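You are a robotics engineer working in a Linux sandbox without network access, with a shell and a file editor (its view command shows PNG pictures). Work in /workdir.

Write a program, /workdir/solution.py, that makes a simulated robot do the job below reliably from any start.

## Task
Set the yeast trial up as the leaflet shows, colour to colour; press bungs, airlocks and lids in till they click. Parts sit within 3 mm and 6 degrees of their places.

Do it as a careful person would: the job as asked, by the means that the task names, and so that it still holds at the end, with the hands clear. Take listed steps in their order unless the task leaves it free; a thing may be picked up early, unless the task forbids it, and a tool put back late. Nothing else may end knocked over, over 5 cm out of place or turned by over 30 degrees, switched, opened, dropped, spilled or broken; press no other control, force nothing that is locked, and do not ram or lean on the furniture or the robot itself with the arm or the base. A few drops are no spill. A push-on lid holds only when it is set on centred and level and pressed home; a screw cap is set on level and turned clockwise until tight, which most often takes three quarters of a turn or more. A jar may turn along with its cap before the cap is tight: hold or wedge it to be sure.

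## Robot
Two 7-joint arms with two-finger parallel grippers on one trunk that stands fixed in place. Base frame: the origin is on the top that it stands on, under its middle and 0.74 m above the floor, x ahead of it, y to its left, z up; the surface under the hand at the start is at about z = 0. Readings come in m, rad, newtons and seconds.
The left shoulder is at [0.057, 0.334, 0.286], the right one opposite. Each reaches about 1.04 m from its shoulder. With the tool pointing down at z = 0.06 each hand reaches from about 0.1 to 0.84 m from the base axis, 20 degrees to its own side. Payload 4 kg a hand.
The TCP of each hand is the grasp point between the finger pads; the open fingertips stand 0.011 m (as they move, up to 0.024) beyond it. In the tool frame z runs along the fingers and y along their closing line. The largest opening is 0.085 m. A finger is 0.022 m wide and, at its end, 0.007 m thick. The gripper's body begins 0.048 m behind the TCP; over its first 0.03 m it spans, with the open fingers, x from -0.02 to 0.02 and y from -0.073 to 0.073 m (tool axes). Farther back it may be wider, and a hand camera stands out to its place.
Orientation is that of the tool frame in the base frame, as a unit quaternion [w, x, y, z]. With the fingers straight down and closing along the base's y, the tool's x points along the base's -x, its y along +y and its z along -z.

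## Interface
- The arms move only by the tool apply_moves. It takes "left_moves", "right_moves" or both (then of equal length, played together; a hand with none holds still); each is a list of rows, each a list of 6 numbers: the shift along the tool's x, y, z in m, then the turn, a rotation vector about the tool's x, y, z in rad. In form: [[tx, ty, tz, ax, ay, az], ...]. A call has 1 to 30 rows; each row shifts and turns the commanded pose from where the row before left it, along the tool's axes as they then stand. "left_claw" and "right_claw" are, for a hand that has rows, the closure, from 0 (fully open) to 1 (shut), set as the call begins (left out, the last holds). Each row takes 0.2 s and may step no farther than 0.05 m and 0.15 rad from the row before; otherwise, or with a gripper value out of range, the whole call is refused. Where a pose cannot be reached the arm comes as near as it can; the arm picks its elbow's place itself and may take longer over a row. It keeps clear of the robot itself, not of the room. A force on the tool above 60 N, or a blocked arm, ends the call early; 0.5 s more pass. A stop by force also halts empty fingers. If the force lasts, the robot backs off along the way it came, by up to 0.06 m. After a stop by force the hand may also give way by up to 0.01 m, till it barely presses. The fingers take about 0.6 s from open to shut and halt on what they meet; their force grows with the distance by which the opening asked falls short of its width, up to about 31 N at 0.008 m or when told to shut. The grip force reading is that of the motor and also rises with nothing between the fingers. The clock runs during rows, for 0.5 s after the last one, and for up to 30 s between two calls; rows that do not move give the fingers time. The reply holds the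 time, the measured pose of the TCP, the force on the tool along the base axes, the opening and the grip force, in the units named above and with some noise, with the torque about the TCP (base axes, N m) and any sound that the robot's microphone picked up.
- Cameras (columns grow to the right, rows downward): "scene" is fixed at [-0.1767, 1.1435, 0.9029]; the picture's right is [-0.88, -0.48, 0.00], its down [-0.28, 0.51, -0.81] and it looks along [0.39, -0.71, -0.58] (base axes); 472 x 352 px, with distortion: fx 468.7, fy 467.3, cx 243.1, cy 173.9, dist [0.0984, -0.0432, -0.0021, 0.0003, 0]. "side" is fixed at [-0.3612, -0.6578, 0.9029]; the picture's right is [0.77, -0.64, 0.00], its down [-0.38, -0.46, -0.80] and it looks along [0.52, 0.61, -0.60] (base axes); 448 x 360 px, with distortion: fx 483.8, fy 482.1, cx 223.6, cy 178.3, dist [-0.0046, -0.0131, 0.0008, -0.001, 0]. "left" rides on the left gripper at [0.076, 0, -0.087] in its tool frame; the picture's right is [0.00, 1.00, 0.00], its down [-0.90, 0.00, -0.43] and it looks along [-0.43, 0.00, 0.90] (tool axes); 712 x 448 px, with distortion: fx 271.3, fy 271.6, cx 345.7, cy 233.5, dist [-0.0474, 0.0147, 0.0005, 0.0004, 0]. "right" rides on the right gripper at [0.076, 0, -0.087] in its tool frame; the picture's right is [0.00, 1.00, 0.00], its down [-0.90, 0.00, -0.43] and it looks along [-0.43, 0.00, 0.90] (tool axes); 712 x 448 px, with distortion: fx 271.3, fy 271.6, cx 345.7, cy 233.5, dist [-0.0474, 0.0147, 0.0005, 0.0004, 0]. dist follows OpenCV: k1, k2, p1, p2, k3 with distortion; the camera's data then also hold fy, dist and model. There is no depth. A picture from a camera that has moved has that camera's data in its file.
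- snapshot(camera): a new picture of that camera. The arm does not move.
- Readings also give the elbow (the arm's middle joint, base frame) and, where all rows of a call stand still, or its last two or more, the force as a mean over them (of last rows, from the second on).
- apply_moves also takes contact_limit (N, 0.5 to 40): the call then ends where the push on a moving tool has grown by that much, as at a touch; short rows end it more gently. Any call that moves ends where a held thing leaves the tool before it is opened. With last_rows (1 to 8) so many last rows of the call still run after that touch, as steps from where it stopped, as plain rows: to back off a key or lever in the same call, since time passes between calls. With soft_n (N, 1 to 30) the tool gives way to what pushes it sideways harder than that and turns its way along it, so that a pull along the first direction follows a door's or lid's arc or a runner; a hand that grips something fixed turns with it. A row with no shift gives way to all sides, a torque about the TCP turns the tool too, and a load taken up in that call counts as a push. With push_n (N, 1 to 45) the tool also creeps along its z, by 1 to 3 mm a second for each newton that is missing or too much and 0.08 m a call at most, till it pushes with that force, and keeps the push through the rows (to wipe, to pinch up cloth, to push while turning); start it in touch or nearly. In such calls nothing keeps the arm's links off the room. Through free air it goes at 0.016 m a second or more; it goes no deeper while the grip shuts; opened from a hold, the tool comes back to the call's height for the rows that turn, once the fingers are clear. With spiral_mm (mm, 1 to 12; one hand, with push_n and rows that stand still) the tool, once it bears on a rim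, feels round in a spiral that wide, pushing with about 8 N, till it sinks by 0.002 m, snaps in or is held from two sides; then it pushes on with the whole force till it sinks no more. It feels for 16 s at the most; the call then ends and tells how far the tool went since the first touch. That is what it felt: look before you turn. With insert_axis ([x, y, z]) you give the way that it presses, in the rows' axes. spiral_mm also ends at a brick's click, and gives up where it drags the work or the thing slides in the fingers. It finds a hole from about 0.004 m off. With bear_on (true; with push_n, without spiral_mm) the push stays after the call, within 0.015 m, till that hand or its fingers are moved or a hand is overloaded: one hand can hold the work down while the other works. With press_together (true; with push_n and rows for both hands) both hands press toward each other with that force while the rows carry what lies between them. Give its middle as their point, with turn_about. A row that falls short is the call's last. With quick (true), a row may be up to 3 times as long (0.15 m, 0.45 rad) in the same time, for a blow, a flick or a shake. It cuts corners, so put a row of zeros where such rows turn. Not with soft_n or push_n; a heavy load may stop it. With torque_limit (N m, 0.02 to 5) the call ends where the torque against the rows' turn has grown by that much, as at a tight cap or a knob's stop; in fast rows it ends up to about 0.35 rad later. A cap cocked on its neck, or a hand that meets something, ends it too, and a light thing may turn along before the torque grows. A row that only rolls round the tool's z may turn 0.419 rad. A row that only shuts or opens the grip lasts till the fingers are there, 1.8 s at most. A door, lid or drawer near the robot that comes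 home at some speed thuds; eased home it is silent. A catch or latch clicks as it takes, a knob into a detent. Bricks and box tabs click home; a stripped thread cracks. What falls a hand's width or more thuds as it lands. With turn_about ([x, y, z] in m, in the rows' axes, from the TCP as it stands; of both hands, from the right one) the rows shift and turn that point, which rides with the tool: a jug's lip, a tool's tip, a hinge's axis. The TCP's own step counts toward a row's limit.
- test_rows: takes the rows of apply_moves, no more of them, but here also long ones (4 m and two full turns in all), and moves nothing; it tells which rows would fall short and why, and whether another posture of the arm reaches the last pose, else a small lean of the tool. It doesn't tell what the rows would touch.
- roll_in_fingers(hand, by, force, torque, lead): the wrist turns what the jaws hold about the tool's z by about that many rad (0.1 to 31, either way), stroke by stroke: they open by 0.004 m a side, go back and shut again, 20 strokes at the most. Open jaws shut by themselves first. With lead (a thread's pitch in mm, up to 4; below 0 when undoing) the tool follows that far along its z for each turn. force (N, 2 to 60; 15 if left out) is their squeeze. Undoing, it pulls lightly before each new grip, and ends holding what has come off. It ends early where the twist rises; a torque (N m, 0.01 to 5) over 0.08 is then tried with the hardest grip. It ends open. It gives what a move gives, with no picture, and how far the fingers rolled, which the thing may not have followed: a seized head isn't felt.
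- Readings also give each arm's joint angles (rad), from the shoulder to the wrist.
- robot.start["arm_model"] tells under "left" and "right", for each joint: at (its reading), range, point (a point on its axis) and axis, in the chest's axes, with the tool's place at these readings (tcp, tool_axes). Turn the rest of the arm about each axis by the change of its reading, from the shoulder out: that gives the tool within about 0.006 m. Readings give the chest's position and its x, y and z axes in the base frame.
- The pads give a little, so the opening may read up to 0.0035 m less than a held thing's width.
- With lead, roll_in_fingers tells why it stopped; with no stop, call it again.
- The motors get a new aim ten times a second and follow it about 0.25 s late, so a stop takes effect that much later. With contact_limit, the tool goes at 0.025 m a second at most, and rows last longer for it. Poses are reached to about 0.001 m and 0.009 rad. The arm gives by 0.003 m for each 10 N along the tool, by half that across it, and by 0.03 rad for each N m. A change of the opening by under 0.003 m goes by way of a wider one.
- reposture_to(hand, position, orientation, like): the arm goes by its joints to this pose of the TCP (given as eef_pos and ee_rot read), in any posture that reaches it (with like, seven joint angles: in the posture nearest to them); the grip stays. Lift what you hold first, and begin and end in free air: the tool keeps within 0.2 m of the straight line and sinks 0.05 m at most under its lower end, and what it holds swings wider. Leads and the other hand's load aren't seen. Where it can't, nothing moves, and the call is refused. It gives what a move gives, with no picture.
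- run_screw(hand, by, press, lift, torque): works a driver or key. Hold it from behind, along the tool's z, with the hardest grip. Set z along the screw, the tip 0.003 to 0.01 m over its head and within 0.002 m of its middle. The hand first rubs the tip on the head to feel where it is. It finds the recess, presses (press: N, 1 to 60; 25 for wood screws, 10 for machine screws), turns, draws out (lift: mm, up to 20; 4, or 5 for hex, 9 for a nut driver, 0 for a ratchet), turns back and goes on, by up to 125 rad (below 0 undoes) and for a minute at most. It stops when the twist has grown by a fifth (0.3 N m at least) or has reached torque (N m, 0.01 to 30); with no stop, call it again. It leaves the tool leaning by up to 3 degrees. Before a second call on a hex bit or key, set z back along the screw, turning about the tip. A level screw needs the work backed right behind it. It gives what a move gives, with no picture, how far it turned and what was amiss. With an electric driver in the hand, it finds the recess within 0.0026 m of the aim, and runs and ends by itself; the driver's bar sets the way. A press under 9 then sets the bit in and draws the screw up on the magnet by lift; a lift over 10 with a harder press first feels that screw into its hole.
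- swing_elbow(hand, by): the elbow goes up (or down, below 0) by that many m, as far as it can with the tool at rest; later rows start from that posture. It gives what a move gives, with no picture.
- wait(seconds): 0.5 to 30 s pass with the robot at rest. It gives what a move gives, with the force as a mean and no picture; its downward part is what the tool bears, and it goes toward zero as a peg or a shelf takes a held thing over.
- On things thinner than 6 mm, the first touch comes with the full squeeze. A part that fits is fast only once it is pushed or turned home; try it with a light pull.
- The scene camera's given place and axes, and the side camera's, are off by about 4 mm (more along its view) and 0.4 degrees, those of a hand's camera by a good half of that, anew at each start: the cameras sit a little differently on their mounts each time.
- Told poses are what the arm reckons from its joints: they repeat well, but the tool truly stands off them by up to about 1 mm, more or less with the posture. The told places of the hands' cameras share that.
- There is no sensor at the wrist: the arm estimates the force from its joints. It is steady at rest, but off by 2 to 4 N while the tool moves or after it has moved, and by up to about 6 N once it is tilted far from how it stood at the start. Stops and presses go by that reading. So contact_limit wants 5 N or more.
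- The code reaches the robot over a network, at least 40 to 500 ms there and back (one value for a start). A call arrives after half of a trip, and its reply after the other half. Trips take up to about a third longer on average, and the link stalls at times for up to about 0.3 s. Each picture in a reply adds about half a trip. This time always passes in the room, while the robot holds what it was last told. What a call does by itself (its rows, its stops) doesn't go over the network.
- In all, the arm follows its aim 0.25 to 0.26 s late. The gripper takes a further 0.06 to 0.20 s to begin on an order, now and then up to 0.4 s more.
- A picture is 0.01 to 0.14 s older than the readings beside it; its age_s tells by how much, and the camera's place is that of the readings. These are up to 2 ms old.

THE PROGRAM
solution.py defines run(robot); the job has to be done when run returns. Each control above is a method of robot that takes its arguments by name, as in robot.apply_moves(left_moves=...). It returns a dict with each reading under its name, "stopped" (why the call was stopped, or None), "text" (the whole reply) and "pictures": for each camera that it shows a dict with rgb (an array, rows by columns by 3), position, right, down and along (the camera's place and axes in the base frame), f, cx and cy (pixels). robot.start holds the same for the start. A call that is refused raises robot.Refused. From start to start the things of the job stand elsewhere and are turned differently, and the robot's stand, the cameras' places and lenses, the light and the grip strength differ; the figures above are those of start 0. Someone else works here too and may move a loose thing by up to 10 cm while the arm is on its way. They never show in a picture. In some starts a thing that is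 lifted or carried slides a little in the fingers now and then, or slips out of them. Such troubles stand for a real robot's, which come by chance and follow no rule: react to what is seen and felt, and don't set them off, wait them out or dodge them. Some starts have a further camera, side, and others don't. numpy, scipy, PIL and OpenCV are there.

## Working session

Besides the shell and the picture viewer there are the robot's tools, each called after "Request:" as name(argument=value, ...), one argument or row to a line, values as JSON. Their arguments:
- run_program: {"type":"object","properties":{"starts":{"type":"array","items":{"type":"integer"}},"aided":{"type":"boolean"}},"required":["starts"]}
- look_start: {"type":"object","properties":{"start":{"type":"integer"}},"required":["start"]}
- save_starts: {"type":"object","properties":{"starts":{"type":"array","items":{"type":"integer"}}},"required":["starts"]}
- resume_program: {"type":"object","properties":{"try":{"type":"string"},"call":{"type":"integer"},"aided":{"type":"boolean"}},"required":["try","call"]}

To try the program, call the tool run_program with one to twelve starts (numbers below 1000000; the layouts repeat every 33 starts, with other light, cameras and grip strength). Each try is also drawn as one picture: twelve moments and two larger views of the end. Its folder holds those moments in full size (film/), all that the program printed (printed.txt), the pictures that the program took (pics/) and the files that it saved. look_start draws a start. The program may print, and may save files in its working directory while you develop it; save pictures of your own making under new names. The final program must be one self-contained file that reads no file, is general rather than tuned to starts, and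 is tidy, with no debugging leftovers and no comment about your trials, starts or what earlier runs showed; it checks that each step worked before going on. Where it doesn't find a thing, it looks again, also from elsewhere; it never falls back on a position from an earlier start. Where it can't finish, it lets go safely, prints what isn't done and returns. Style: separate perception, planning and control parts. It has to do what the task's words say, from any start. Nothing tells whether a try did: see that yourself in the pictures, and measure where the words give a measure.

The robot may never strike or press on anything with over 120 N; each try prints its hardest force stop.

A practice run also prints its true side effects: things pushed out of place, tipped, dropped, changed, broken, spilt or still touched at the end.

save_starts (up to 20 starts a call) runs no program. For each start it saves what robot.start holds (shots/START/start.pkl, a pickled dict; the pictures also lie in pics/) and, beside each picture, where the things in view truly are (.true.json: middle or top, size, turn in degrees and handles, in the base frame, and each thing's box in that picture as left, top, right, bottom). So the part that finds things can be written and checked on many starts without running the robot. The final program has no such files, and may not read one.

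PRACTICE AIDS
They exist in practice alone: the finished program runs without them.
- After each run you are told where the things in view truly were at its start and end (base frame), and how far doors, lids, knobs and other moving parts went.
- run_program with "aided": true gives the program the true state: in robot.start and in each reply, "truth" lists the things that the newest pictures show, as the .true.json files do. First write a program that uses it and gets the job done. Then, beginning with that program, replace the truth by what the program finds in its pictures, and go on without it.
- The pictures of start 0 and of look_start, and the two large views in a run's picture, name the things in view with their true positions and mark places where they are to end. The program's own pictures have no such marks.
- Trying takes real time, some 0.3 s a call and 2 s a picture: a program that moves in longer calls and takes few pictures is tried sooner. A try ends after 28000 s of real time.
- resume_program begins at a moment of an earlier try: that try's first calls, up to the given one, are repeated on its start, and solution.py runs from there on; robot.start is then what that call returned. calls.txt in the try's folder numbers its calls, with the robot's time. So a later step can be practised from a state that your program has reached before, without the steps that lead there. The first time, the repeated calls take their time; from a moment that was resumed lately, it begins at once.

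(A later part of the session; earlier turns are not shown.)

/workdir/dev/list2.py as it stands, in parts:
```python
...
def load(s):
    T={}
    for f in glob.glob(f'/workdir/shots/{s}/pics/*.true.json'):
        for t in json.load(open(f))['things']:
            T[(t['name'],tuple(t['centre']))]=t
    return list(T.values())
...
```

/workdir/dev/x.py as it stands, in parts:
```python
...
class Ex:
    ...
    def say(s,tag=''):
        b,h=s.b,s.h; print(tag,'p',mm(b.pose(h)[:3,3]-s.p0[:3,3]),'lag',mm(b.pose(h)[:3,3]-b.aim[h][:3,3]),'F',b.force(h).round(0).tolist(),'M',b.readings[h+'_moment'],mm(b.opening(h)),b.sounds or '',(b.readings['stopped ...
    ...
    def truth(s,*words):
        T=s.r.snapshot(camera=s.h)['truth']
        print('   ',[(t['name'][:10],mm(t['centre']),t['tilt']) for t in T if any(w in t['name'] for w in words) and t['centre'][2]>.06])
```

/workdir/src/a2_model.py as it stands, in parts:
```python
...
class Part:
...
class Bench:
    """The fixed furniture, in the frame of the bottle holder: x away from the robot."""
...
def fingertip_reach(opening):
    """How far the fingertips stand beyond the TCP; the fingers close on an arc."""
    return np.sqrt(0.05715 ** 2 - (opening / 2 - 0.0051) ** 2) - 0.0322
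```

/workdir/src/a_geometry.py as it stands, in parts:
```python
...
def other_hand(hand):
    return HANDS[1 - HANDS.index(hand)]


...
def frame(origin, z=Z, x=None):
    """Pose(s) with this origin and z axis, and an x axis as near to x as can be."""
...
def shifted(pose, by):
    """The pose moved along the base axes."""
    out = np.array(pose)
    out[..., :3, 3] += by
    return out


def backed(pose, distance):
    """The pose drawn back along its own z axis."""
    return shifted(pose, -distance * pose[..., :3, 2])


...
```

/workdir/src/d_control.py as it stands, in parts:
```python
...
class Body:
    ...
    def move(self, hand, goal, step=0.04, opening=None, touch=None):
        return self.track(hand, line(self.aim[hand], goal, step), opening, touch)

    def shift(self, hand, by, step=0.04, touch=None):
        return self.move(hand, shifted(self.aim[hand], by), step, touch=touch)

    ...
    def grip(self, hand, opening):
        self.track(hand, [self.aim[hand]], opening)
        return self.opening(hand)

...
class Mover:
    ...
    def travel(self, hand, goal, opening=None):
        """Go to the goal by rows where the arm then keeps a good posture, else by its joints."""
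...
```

```bash
cd /workdir; cat >> dev/x.py <<'E'
def job_at(robot,run,state,n,hand):
    st=pickle.load(open(glob.glob(f'/workdir/runs/{run}*')[0]+f'/state{state}.pkl','rb')); robot.start.update(st['model']); j=Job(robot)
    j.scene.bench=Bench(st['bench']); j.scene.order=st['order']; j.scene.parts=[Part(*p) for p in st['parts']]
    j.eyes.mounts,j.eyes.wood,j.mover.parked=st['mounts'],st['wood'],{other_hand(hand)}
    e=Ex(robot,run,n,hand); j.body.aim=e.b.aim; e.b=j.body
    return j,e
E
cat > solution.py <<'E'
exec(open('/workdir/dev/x.py').read())
def run(robot):
    h='right'; j,e=job_at(robot,'015_start1',189,211,h); b=e.b; S=j.scene
    a=[p for p in S.parts if (p.kind,p.colour)==('airlock','yellow')][0]; a.pose=frame([.3505,-.1215,.149]); a.placed='yellow'
    b.grip(h,.055); b.move(h,backed(b.aim[h],.07),.02)
    def step(f,n,tag):
        for k in range(n):
            f(k); p=bool(b.sounds)
            if p or k==n-1: e.say(f'{tag}{k+1}')
            if p: return True
    top=frame([.3505,-.1215,.237+fingertip_reach(.022)],-Z,-X)
    j.mover.travel(h,shifted(top,.04*Z),.022); b.move(h,shifted(top,.002*Z),.01); e.p0=top
    if step(lambda k:b.shift(h,[0,0,-.0015]),9,'top'): return e.truth('yellow')
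    e.truth('yellow'); b.shift(h,[0,0,.06],.02)
    z=np.array([np.sin(1.15),0,-np.cos(1.15)]); g=frame(np.array([.3505,-.1215,.165])-z*(fingertip_reach(.027)-.009),z,Z)
    j.mover.travel(h,backed(g,.08),.05); b.move(h,g,.015); b.grip(h,0); e.p0=g; e.say('grip'); e.truth('yellow')
    if step(lambda k:b.shift(h,[0,0,-.0015]),7,'bung'): return e.truth('yellow')
    b.move(h,shifted(g,.028*Z),.005); e.truth('yellow'); b.move(h,g,.004)
    step(lambda k:b.shift(h,[0,0,-.0015]),7,'again'); e.truth('yellow')
    b.move(h,shifted(g,.008*Z),.004); e.truth('yellow')
E
```

```text
(no output)
```

Request:
resume_program(
  try="015_start1",
  call=211,
  aided=true,
)

```text
start 1: the program crashed; ended at 342 s after 16 calls; force stops 0; side effects: none; picture: runs/019_start1/film.png
truly, at the start (base frame, m): red-labelled trial bottle middle [0.488, 0.268, 0.068], turned 103.0 degrees; airlock bell middle [0.476, -0.523, 0.018], turned -33.0 degrees; yellow-labelled trial bottle middle [0.256, 0.133, 0.08], turned 82.0 degrees; airlock bell middle [0.275, -0.371, 0.03], turned 47.0 degrees; blue-labelled trial bottle middle [0.168, 0.102, 0.08], turned 105.0 degrees; airlock bell middle [0.439, -0.317, 0.03], turned -28.0 degrees; red bung middle [0.27, 0.015, 0.027], turned 9.0 degrees; red-footed airlock middle [0.344, -0.354, 0.028], turned -128.0 degrees; red airlock lid middle [0.231, -0.201, 0.019], turned 52.0 degrees; yellow bung middle [0.283, 0.273, 0.027], turned -99.0 degrees; yellow-footed airlock middle [0.197, -0.141, 0.028], turned 23.0 degrees; yellow airlock lid middle [0.433, -0.417, 0.019], turned -53.0 degrees; blue bung middle [0.39, 0.35, 0.015], turned 123.0 degrees; blue-footed airlock middle [0.209, -0.528, 0.028], turned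 170.0 degrees; blue airlock lid middle [0.171, -0.293, 0.019], turned 50.0 degrees; yeast trial leaflet middle [0.584, -0.127, 0.233], turned -88.0 degrees
truly, at the end (base frame, m): red-labelled trial bottle middle [0.349, -0.029, 0.088], turned 58.0 degrees; airlock bell middle [0.476, -0.523, 0.018], turned -33.0 degrees; yellow-labelled trial bottle middle [0.351, -0.121, 0.088], turned 53.0 degrees; airlock bell middle [0.275, -0.371, 0.03], turned 47.0 degrees; blue-labelled trial bottle middle [0.349, -0.211, 0.088], turned 45.0 degrees; airlock bell middle [0.439, -0.317, 0.03], turned -28.0 degrees; red bung middle [0.349, -0.029, 0.154], turned 39.0 degrees; red-footed airlock middle [0.346, -0.352, 0.028], turned -128.0 degrees; red airlock lid middle [0.231, -0.201, 0.019], turned 52.0 degrees; yellow bung middle [0.351, -0.121, 0.154], turned -129.0 degrees; yellow-footed airlock middle [0.351, -0.121, 0.193], turned -158.0 degrees; yellow airlock lid middle [0.433, -0.417, 0.019], turned -53.0 degrees; blue bung middle [0.349, -0.211, 0.154], turned 64.0 degrees; blue-footed airlock middle [0.212, -0.528, 0.028], turned 170.0 degrees; blue airlock lid middle [0.171, -0.293, 0.019], turned 50.0 degrees; yeast trial leaflet middle [0.584, -0.127, 0.233], turned -88.0 degrees
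top9 p [0.5, 0.3, -1.1] lag [0.5, 0.3, 10.4] F [-3.0, -2.0, 26.0] M [-0.23, -0.09, 0.05] 22.2  
    [('yellow-lab', [351.0, -121.0, 87.0], 0), ('yellow bun', [351.0, -121.0, 154.0], 0), ('yellow-foo', [351.0, -120.0, 193.0], 0)]
Traceback (most recent call last):
  File "solution.py", line 16, in run
    j.mover.travel(h,backed(g,.08),.05); b.move(h,g,.015); b.grip(h,0); e.p0=g; e.say('grip'); e.truth('yellow')
    ~~~~~~~~~~~~~~^^^^^^^^^^^^^^^^^^^^^
<run_path>.Setback: found no clear way
```

```bash
cd /workdir && ls -la . src dev runs 2>/dev/null | head -120 && wc -l src/*
```

```text
.:
total 36
drwxr-xr-x  8 agent agent 4096 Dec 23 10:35 .
drwxr-xr-x 22 root  root  4096 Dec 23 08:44 ..
drwxr-xr-x  3 agent agent 4096 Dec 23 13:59 dev
drwxr-xr-x  2 agent agent 4096 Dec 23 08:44 pics
drwxr-xr-x 32 agent agent 4096 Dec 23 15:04 runs
drwxr-xr-x 35 agent agent 4096 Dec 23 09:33 shots
-rw-r--r--  1 agent agent 1275 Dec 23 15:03 solution.py
drwxr-xr-x  2 agent agent 4096 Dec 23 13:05 src
drwxr-xr-x  3 agent agent 4096 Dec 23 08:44 start0

dev:
total 21752
drwxr-xr-x 3 agent agent    4096 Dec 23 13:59 .
drwxr-xr-x 8 agent agent    4096 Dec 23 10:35 ..
drwxr-xr-x 2 agent agent    4096 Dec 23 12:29 __pycache__
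-rw-r--r-- 1 agent agent 1812126 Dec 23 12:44 a.png
-rw-r--r-- 1 agent agent  411170 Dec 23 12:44 b.png
-rw-r--r-- 1 agent agent    1907 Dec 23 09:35 basic.py
-rw-r--r-- 1 agent agent    2237 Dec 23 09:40 cam.py
-rw-r--r-- 1 agent agent    1311 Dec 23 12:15 common.py
-rw-r--r-- 1 agent agent     215 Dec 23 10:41 data.py
-rw-r--r-- 1 agent agent    4816 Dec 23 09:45 exp.py
-rw-r--r-- 1 agent agent     540 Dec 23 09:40 fitik.py
-rw-r--r-- 1 agent agent    5991 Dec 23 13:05 hooks.py
-rw-r--r-- 1 agent agent    1614 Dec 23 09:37 kin.py
-rw-r--r-- 1 agent agent 1443628 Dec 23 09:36 l006.png
-rw-r--r-- 1 agent agent 1507790 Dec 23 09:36 l009.png
-rw-r--r-- 1 agent agent 1525731 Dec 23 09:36 l011.png
-rw-r--r-- 1 agent agent     600 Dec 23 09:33 list.py
-rw-r--r-- 1 agent agent     873 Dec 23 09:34 list2.py
-rw-r--r-- 1 agent agent 3115822 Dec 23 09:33 m1.png
-rw-r--r-- 1 agent agent 5162113 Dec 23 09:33 m2.png
-rw-r--r-- 1 agent agent  585849 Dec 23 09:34 map0.png
-rw-r--r-- 1 agent agent  589921 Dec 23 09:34 map1.png
-rw-r--r-- 1 agent agent  442044 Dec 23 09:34 map2.png
-rw-r--r-- 1 agent agent    1886 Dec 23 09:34 maps.py
-rw-r--r-- 1 agent agent    4481 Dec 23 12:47 mock.py
-rw-r--r-- 1 agent agent     817 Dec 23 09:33 mont.py
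-rw-r--r-- 1 agent agent     468 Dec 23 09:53 pics.py
-rw-r--r-- 1 agent agent    1336 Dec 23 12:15 pt.py
-rw-r--r-- 1 agent agent    1963 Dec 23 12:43 rp.py
-rw-r--r-- 1 agent agent 1095072 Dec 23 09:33 s0_left.png
-rw-r--r-- 1 agent agent 1178510 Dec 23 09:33 s0_right.png
-rw-r--r-- 1 agent agent 1682570 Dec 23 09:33 s0_scene.png
-rw-r--r-- 1 agent agent 1491952 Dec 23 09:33 s0_side.png
-rw-r--r-- 1 agent agent    2078 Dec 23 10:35 survey0.py
-rw-r--r-- 1 agent agent    1404 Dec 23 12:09 survey1.py
-rw-r--r-- 1 agent agent    1602 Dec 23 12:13 sv.py
-rw-r--r-- 1 agent agent     768 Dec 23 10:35 t1.py
-rw-r--r-- 1 agent agent     960 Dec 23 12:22 t10.py
-rw-r--r-- 1 agent agent    1249 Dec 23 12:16 t11.py
-rw-r--r-- 1 agent agent    2004 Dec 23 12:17 t12.py
-rw-r--r-- 1 agent agent     903 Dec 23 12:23 t13.py
-rw-r--r-- 1 agent agent    1972 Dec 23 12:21 t14.py
-rw-r--r-- 1 agent agent    1088 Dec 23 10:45 t2.py
-rw-r--r-- 1 agent agent     788 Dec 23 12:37 t20.py
-rw-r--r-- 1 agent agent     517 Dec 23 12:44 t21.py
-rw-r--r-- 1 agent agent    1192 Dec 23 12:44 t22.py
-rw-r--r-- 1 agent agent     909 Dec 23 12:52 t23.py
-rw-r--r-- 1 agent agent    2598 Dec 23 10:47 t3.py
-rw-r--r-- 1 agent agent     976 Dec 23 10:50 t4.py
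-rw-r--r-- 1 agent agent     592 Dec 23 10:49 t5.py
-rw-r--r-- 1 agent agent    2353 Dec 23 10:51 t6.py
-rw-r--r-- 1 agent agent    1492 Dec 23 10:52 t7.py
-rw-r--r-- 1 agent agent     652 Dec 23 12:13 t8.py
-rw-r--r-- 1 agent agent     908 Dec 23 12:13 t9.py
-rw-r--r-- 1 agent agent    2569 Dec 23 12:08 tp.py
-rw-r--r-- 1 agent agent     516 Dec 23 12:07 tp2.py
-rw-r--r-- 1 agent agent     883 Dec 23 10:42 wire.py
-rw-r--r-- 1 agent agent     408 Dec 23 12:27 wrap.py
-rw-r--r-- 1 agent agent    2136 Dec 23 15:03 x.py

runs:
total 128
drwxr-xr-x 32 agent agent 4096 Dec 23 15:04 .
drwxr-xr-x  8 agent agent 4096 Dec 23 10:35 ..
drwxr-xr-x  4 agent agent 4096 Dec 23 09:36 003_start0
drwxr-xr-x  4 agent agent 4096 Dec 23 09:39 004_start0
drwxr-xr-x  4 agent agent 4096 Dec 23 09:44 005_start6
drwxr-xr-x  4 agent agent 4096 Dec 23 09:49 006_start6
drwxr-xr-x  4 agent agent 4096 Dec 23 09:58 007_start6
drwxr-xr-x  3 agent agent 4096 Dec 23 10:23 008_start6
drwxr-xr-x  3 agent agent 4096 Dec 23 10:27 009_start6
drwxr-xr-x  4 agent agent 4096 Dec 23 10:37 010_start0
drwxr-xr-x  4 agent agent 4096 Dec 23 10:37 010_start1
drwxr-xr-x  4 agent agent 4096 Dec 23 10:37 010_start2
drwxr-xr-x  4 agent agent 4096 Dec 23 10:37 010_start3
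drwxr-xr-x  4 agent agent 4096 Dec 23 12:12 011_start12
drwxr-xr-x  4 agent agent 4096 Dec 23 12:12 011_start19
drwxr-xr-x  4 agent agent 4096 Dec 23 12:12 011_start20
drwxr-xr-x  4 agent agent 4096 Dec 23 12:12 011_start21
drwxr-xr-x  4 agent agent 4096 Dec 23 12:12 011_start24
drwxr-xr-x  4 agent agent 4096 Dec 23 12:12 011_start4
drwxr-xr-x  4 agent agent 4096 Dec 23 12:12 011_start5
drwxr-xr-x  4 agent agent 4096 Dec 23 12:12 011_start9
drwxr-xr-x  4 agent agent 4096 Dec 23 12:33 012_start1
drwxr-xr-x  4 agent agent 4096 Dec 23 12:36 012_start6
drwxr-xr-x  3 agent agent 4096 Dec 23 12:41 013_start1
drwxr-xr-x  4 agent agent 4096 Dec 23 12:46 014_start1
drwxr-xr-x  4 agent agent 4096 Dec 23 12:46 014_start6
drwxr-xr-x  4 agent agent 4096 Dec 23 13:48 015_start1
drwxr-xr-x  4 agent agent 4096 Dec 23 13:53 015_start6
drwxr-xr-x  4 agent agent 4096 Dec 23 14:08 016_start1
drwxr-xr-x  4 agent agent 4096 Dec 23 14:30 017_start1
drwxr-xr-x  4 agent agent 4096 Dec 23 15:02 018_start1
drwxr-xr-x  4 agent agent 4096 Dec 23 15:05 019_start1

src:
total 132
drwxr-xr-x 2 agent agent  4096 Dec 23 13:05 .
drwxr-xr-x 8 agent agent  4096 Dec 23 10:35 ..
-rw-r--r-- 1 agent agent  6128 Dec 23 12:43 a2_model.py
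-rw-r--r-- 1 agent agent  2585 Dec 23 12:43 a3_scene.py
-rw-r--r-- 1 agent agent  7112 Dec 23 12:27 a_geometry.py
-rw-r--r-- 1 agent agent  9141 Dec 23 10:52 b1_pictures.py
-rw-r--r-- 1 agent agent 19069 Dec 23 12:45 b2_finding.py
-rw-r--r-- 1 agent agent  7113 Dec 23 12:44 b3_eyes.py
-rw-r--r-- 1 agent agent  6705 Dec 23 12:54 c1_kinematics.py
   131 src/a2_model.py
    56 src/a3_scene.py
   197 src/a_geometry.py
   180 src/b1_pictures.py
   348 src/b2_finding.py
   119 src/b3_eyes.py
   126 src/c1_kinematics.py
   340 src/c2_planner.py
   204 src/d2_hands.py
   184 src/d_control.py
   194 src/e_job.py
  2079 total
```

```bash
cd /workdir && cat src/d2_hands.py src/e_job.py
```

```text
class Hands:
    """The skills: taking a part, fitting it and setting it down, each under the hand's camera."""

    # For each kind: how far past its seat the tool is sent to press it home; 0 if it doesn't click.
    PRESS = {"bottle": 0, "bung": 0.003, "airlock": 0.003, "bell": 0, "lid": 0.005}

    def __init__(self, mover, eyes):
        self.mover, self.eyes = mover, eyes
        self.body, self.planner, self.scene = mover.body, mover.planner, eyes.scene

    def _go(self, hand, goal, step=0.03, touch=None):
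        if not self.body.move(hand, goal, step, touch=touch):
            self._check_grip(hand)
            raise Setback("the hand was stopped")

    def _check_grip(self, hand):
        if hand in self.mover.loads and self.body.opening(hand) < 0.0035:
            raise Setback("the part has slipped out")

    # ---- taking

    def take(self, part, transfer):
        hand, body, middle = transfer.hand, self.body, part.shape.length / 2 * Z
        opening = self.planner.widest_opening(hand, part, transfer.take, transfer.width)
        planned, tool = part.pose, transfer.take
        self.mover.engage(hand)
        self.mover.travel(hand, backed(tool, Planner.HOVER), opening)
        for back in (0.035, 0.012):
            view = self.eyes.view(hand)
            gone = self.eyes.vanished(view, [part]) + ([] if self.eyes.refit(part, view) else [part])
            if gone:
                raise Setback("a part has been moved", gone)
            tool = motion(planned, part.pose, middle) @ transfer.take
            distance, angle = separation(tool, transfer.take)
            if distance > 0.008 or angle > 0.2:
                raise Setback("the part lies otherwise than was planned for")
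            self._go(hand, backed(tool, back), 0.02 if back > 0.02 else 0.008, None if back > 0.02 else 10)
        if not body.correct(hand, tool, 0.004, touch=10):
            raise Setback("the fingers met something", [part])
        self.before_grip(part)
        width = body.grip(hand, 0)
        if not transfer.width - 0.006 < width < transfer.width + 0.004:
            body.grip(hand, opening)
            raise Setback("the fingers missed the part", [part])
        tool = body.pose(hand)
        held = invert(tool) @ part.pose
        held = frame(held[:3, 3] * [1, 0, 1], held[:3, 2] * [1, 0, 1])
        self.mover.loads[hand] = part, held
        if not body.track(hand, self.planner.way_out(hand, part, tool @ held, body.aim[hand], width)):
            self._check_grip(hand)
            raise Setback("the part won't lift")
        self._look_in_hand(hand)

    def before_grip(self, part):
        pass

    def _look_in_hand(self, hand):
        """Check that the part is still held and measure how.  Gives the view."""
        self._check_grip(hand)
        part, held = self.mover.loads[hand]
        view = self.eyes.view(hand)
        held = self.eyes.in_hand(part, view, held)
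        if held is None:
            raise Setback("the part doesn't show between the fingers")
        self.mover.loads[hand] = part, held
        part.pose = view.tool @ held
        view.occluders += part.solids()
        return view

    def _tool_for(self, hand, goal, planned):
        """The tool pose near the planned one that brings the held part to the goal."""
        return motion(planned @ self.mover.loads[hand][1], goal, np.zeros(3)) @ planned

    def _let_go(self, hand, stack=()):
        """Open the fingers and draw them off the part."""
        body = self.body
        part, held = self.mover.loads.pop(hand)
        part.pose, part.views = body.pose(hand) @ held, []
        opening = self.planner.widest_opening(hand, part, body.pose(hand), body.opening(hand) + 0.001, stack)
        body.grip(hand, opening)
        if not body.track(hand, [backed(body.aim[hand], back) for back in (0.01, 0.025, 0.05, 0.075)]):
            raise Setback("the hand was stopped as it drew back")

    # ---- setting down

    def set_down(self, part, transfer):
        hand, body = transfer.hand, self.body
        tool = self._tool_for(hand, transfer.goal, transfer.leave)
        self.mover.travel(hand, self.planner.way_out(hand, part, transfer.goal, tool, transfer.width)[-1])
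        gone = self.eyes.vanished(self._look_in_hand(hand), [part])
        if gone:
            raise Setback("a part has been moved", gone)
        tool = self._tool_for(hand, transfer.goal, transfer.leave)
        way = self.planner.way_out(hand, part, transfer.goal, tool, transfer.width)
        if not body.track(hand, way[::-1]):
            raise Setback("the hand was stopped")
        body.correct(hand, shifted(tool, -0.0005 * Z), 0.0015, touch=6)
        self._check_grip(hand)
        self._let_go(hand)
        if not self.eyes.refit(part, self.eyes.view(hand)):
            raise Setback("the part didn't stay where it was put", [part])

    # ---- fitting

    def fit(self, part, transfer, colour):
        hand, body, scene = transfer.hand, self.body, self.scene
        shape, carrier = part.shape, scene.carrier(part.kind, colour)
        above = shifted(self._tool_for(hand, scene.seat(part.kind, colour), transfer.leave), (shape.depth + 0.035) * Z)
        self.mover.travel(hand, above)
        views = [self._look_in_hand(hand)]
        aside = self.planner.step_aside(hand, above, self.mover.spheres(hand), self.mover.surroundings(hand))
        if aside is not None:
            self._go(hand, aside)
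            views.append(self._look_in_hand(hand))
        for miss in self.OFFSETS:
            mouth = self._find_mouth(part, colour, views)
            seat = frame(mouth - shape.depth * Z)
            self._go(hand, shifted(self._tool_for(hand, seat, transfer.leave), (shape.depth + 0.018) * Z))
            views = views[:2] + [self._look_in_hand(hand)]
            mouth = self._find_mouth(part, colour, views)
            across = unit(transfer.leave[:3, 1] * [1, 1, 0])
            seat = frame(mouth - shape.depth * Z + miss[0] * np.cross(across, Z) + miss[1] * across)
            if self._insert(hand, part, self._tool_for(hand, seat, transfer.leave)):
                break
            self._go(hand, shifted(self._tool_for(hand, seat, transfer.leave), (shape.depth + 0.035) * Z), 0.01)
            views = [self._look_in_hand(hand)]
        else:
            raise Setback(f"the {part.kind} won't go in")
        self._let_go(hand, scene.stack(mouth))
        part.pose, part.placed = frame(mouth * [1, 1, 0] + (Bench.HOLE_FLOOR + shape.seat) * Z), colour
        self.check_fitted(hand, part, carrier)

    OFFSETS = np.array([(0, 0), (0, 0), (1.2, 0), (-1.2, 0), (0, 1), (0, -1), (2.4, 0), (-2.4, 0)]) / 1000

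    def check_fitted(self, hand, part, carrier):
        self.eyes.support = self.eyes.refit_stack(part, [self.eyes.view(hand)])

    def _find_mouth(self, part, colour, views):
        scene = self.scene
        if part.kind == "bottle":
            holder = self.eyes.refit_holder(views, [])
            return transform(holder @ invert(scene.bench.pose), scene.mouth(part.kind, colour)[None])[0]
        carrier = scene.carrier(part.kind, colour)
        self.eyes.support = self.eyes.refit_stack(carrier, views)
        return carrier.top

    def _insert(self, hand, part, home):
        """Lower the held part till the tool is at home, and press.  Tells whether it went in."""
        body, depth, press = self.body, part.shape.depth, self.PRESS[part.kind]

        def height():
            self._check_grip(hand)
            return body.pose(hand)[2, 3] - home[2, 3]
        self._go(hand, shifted(home, (depth + 0.004) * Z), 0.006)
        self._check_grip(hand)
        self.mover.steady(hand, shifted(home, (depth + 0.004) * Z))
        self.before_probe(part)
        body.sounds.clear()
        body.shift(hand, (depth - 0.004 - height()) * Z, 0.002)
        if height() > depth - 0.002:
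            return False
        body.shift(hand, -(height() + (press or -0.002 * (part.kind == "bottle"))) * Z, 0.003, touch=22 if press else 9)
        if part.kind == "bottle":
            body.shift(hand, -0.005 * Z, 0.001, touch=6)
        for _ in range(2 if press else 0):
            if "snap" not in body.sounds and height() < 0.004:
                body.shift(hand, -0.002 * Z, 0.001)
        self.after_press(part, height())
        done = "snap" in body.sounds and "pop" not in body.sounds if press else height() < 0.004
        body.move(hand, shifted(body.aim[hand], (body.pose(hand)[2, 3] - body.aim[hand][2, 3]) * Z))
        return done

    def before_probe(self, part):
        pass

    def after_press(self, part, height):
        pass

    # ---- after a setback

    def recover(self, hand):
        """Free the hand and draw it back.  Gives the parts whose place is no longer known."""
        body = self.body
        if hand not in self.mover.loads:
            self.mover.withdraw(hand)
            return []
        part = self.mover.loads[hand][0]
        if body.opening(hand) > 0.0035:
            for _ in range(2):
                try:
                    self.mover.withdraw(hand)
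                    transfer = self.planner.unload(hand, *self.mover.loads[hand], body.opening(hand))
                    if transfer:
                        self.set_down(part, transfer)
                        return []
                except Setback:
                    if hand not in self.mover.loads or body.opening(hand) < 0.0035:
                        break
        if hand in self.mover.loads:
            part.pose = body.pose(hand) @ self.mover.loads.pop(hand)[1]
            body.grip(hand, 0.05)
        return [part]


# =============================================================================
# The job
# =============================================================================


class Stuck(Exception):
    """A step can't be done."""


class Job:
    # Eyes and the points that they look at, for the first look over the table.
    SURVEY = {"right": [(0.30, -0.62, 0.22), (0.46, -0.46, 0.46), (0.29, -0.32, 0.2), (0.46, -0.2, 0.46),
                        (0.26, -0.08, 0.22), (0.42, 0.02, 0.40)],
              "left": [(0.30, 0.66, 0.26), (0.47, 0.58, 0.49), (0.30, 0.42, 0.22), (0.46, 0.32, 0.46),
                       (0.26, 0.16, 0.22)]}
    SURVEY_HEIGHT = 0.41
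    TRIES = 7

    def __init__(self, robot):
        self.body, self.scene = Body(robot), Scene()
        arms = {hand: Arm(robot.start, hand) for hand in HANDS}
        self.eyes = Eyes(self.body, arms, self.scene)
        self.planner = Planner(arms, self.scene)
        self.mover = Mover(self.body, self.planner)
        self.hands = Hands(self.mover, self.eyes)

    def work(self):
        self.survey()
        self.clear_the_way()
        for kind in STEPS:
            for colour in self.order_for(kind):
                self.fit(kind, colour)

    # ---- looking for things

    def shots_from(self, hand, sights):
        """Take a picture for each (eye, target) that the hand can get to."""
        shots = []
        for eye, target in sights:
            eyes = np.array(eye) + [[0, 0, 0], [0, 0, 0.05], [0.05, 0, 0.03], [-0.05, 0, 0.03], [-0.1, 0, 0.08]]
            try:
                if self.mover.aim_camera(hand, eyes, np.array(target)):
                    shots.append(self.eyes.shot(hand))
            except Setback:
                continue
        return shots

    def survey(self):
        scene, views = self.scene, []
        for hand, stations in self.SURVEY.items():
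            shots = self.shots_from(hand, [((x, y, self.SURVEY_HEIGHT), (aim, y, 0)) for x, y, aim in stations])
            if not shots:
                raise Stuck(f"the {hand} hand can't get a view of the table")
            self.eyes.calibrate(hand, shots)
            views += [self.eyes.view(hand, shot) for shot in shots]
        scene.bench = find_bench(views)
        for y in (0.0, 0.25, -0.25):
            if scene.bench is None:
                views += self.views_of(np.array([0.38, y, 0]), 0.4)
                scene.bench = find_bench(views)
        if scene.bench is None:
            raise Stuck("the bottle holder isn't to be seen")
        front = transform(scene.bench.pose, np.array([[-0.2, 0.06, 0.33], [-0.07, 0, 0]]))
        scene.ghosts = [Solid.box(scene.bench.pose, (-0.3, -0.6, 0), (0.3, 0.6, 0.16))]
        views += [self.eyes.view("left", shot) for shot in self.shots_from("left", [front])]
        scene.ghosts = []
        self.eyes.discover(views)
        scene.order = read_holder(views, scene.bench, [solid for part in scene.parts for solid in part.solids()])
        if self.lacking():
            self.search_table(views)

    def lacking(self):
        return any(self.scene.missing(kind) for kind in STEPS)

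    def views_of(self, point, height=0.36, turn=0.0):
        """Views of the surroundings of a point from three sides."""
        hand = "left" if point[1] > 0 else "right"
        target = point * [1, 1, 0]
        eyes = [target + 0.11 * heading(np.array(angle + turn)) + height * Z for angle in (1.2, np.pi, -1.2)]
        return [self.eyes.view(hand, shot) for shot in self.shots_from(hand, [(eye, target) for eye in eyes])]

    def search_near(self, point):
        """Look for the missing parts around a point, and then all over the table."""
        views = self.views_of(point)
        self.eyes.discover(views, point, 0.25)
        if self.lacking():
            self.search_table(views)

    def search_table(self, views):
        spots = transform(self.scene.bench.pose, np.array([(x, y, 0) for y in (0.45, 0.15, -0.15, -0.45) for x in (0.07, -0.17)]))
        for k, spot in enumerate(spots):
            new = self.views_of(spot, 0.38, 0.5 * k)
            self.eyes.discover(new + sorted(views, key=lambda view: norm(view.eye - spot))[:3], spot, 0.28)
            if not self.lacking():
                break

    def loose_part(self, kind, colour):
        """The part for this stack; of the bells, the nearest."""
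        for searched in (False, True):
            parts = [part for part in self.scene.loose(kind) if part.colour in (colour, None)]
            if parts:
                return min(parts, key=lambda part: norm(part.middle - self.scene.mouth(kind, colour)))
            if not searched:
                self.search_table([])
        raise Stuck(f"the {kind} for the {colour} bottle isn't to be found")

    # ---- the steps

    def order_for(self, kind):
        """The middle stack first, while there is most room; so, too, a bottle that lies."""
        lying = [part.colour for part in self.scene.loose(kind) if kind == "bottle" and part.axis[2] < 0.5]
        return sorted((self.scene.order[index] for index in (1, 0, 2)), key=lambda colour: colour not in lying)

    def clear_the_way(self):
        """Move into the open those parts that would be out of reach once the bottles stand."""
        scene, holder = self.scene, self.scene.bench.holder
        for part in sorted(scene.loose(), key=lambda part: part.kind == "airlock"):
            if part.kind == "bottle" or part not in scene.parts or holder.distance(part.middle) > 0.09:
                continue
            earlier = [other for other in scene.parts if STEPS.index(other.kind) <= STEPS.index(part.kind)]
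            scene.ghosts = scene.finished_stacks()
            later = self.planner.take_cost(part, part.pose, earlier)
            scene.ghosts = []
            if later > 2.5 and self.planner.take_cost(part, part.pose) < later - 1:
                self.move_aside(part)

    def move_aside(self, part):
        for _ in range(3):
            transfer = self.planner.put_down(part, self.planner.takes(part, part.pose), lambda pose: 0, 3)
            if transfer is None or self.attempt(part, transfer) or part not in self.scene.parts:
                return

    def fit(self, kind, colour):
        for _ in range(self.TRIES):
            part = self.loose_part(kind, colour)
            transfer = self.planner.next_transfer(part, self.scene.seat(kind, colour))
            if transfer is None:
                self.make_room(part)
            else:
                self.attempt(part, transfer, colour)
            if part.placed:
                return
        raise Stuck(f"the {kind} for the {colour} bottle won't go in")

    def make_room(self, part):
        """Move aside the loose neighbour that keeps the fingers from this part."""
        neighbours = sorted((other for other in self.scene.loose() if other is not part and
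                             norm(other.middle - part.middle) < 0.16), key=lambda other: norm(other.middle - part.middle))
        for count, other in enumerate(neighbours, 1):
            if np.isfinite(self.planner.take_cost(part, part.pose, neighbours[:count])):
                return self.move_aside(other)
        self.scene.parts.remove(part)
        self.search_near(part.middle)

    def attempt(self, part, transfer, colour=None):
        """Carry out a transfer.  After a setback, free the hand and look again.  Tells which."""
        try:
            self.hands.take(part, transfer)
            if transfer.final:
                self.hands.fit(part, transfer, colour)
            else:
                self.hands.set_down(part, transfer)
            return True
        except Setback as setback:
            self.note(setback)
            lost = self.hands.recover(transfer.hand) + list(setback.lost)
            self.scene.parts = [other for other in self.scene.parts if other not in lost]
            if lost:
                self.search_near(lost[0].middle)
            return False

    def note(self, setback):
        print(f"Trying again: {setback}.")

    def finish(self):
        """Let go of what is held, get the hands clear, and tell what is left undone."""
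        for hand in HANDS:
            try:
                self.hands.recover(hand)
                if hand not in self.mover.parked:
                    self.mover.park(hand)
            except Setback as setback:
                print(f"The {hand} hand stays where it is: {setback}.")
        undone = [f"{colour} {kind}" for kind in STEPS for colour in COLOURS if not self.scene.fitted(kind, colour)]
        print("Not done: " + ", ".join(undone) if undone else "The trial is set up.")


def run(robot):
    job = Job(robot)
    try:
        job.work()
    except (Stuck, Setback, robot.Refused) as reason:
        print(f"Giving up: {reason}.")
    job.finish()
```

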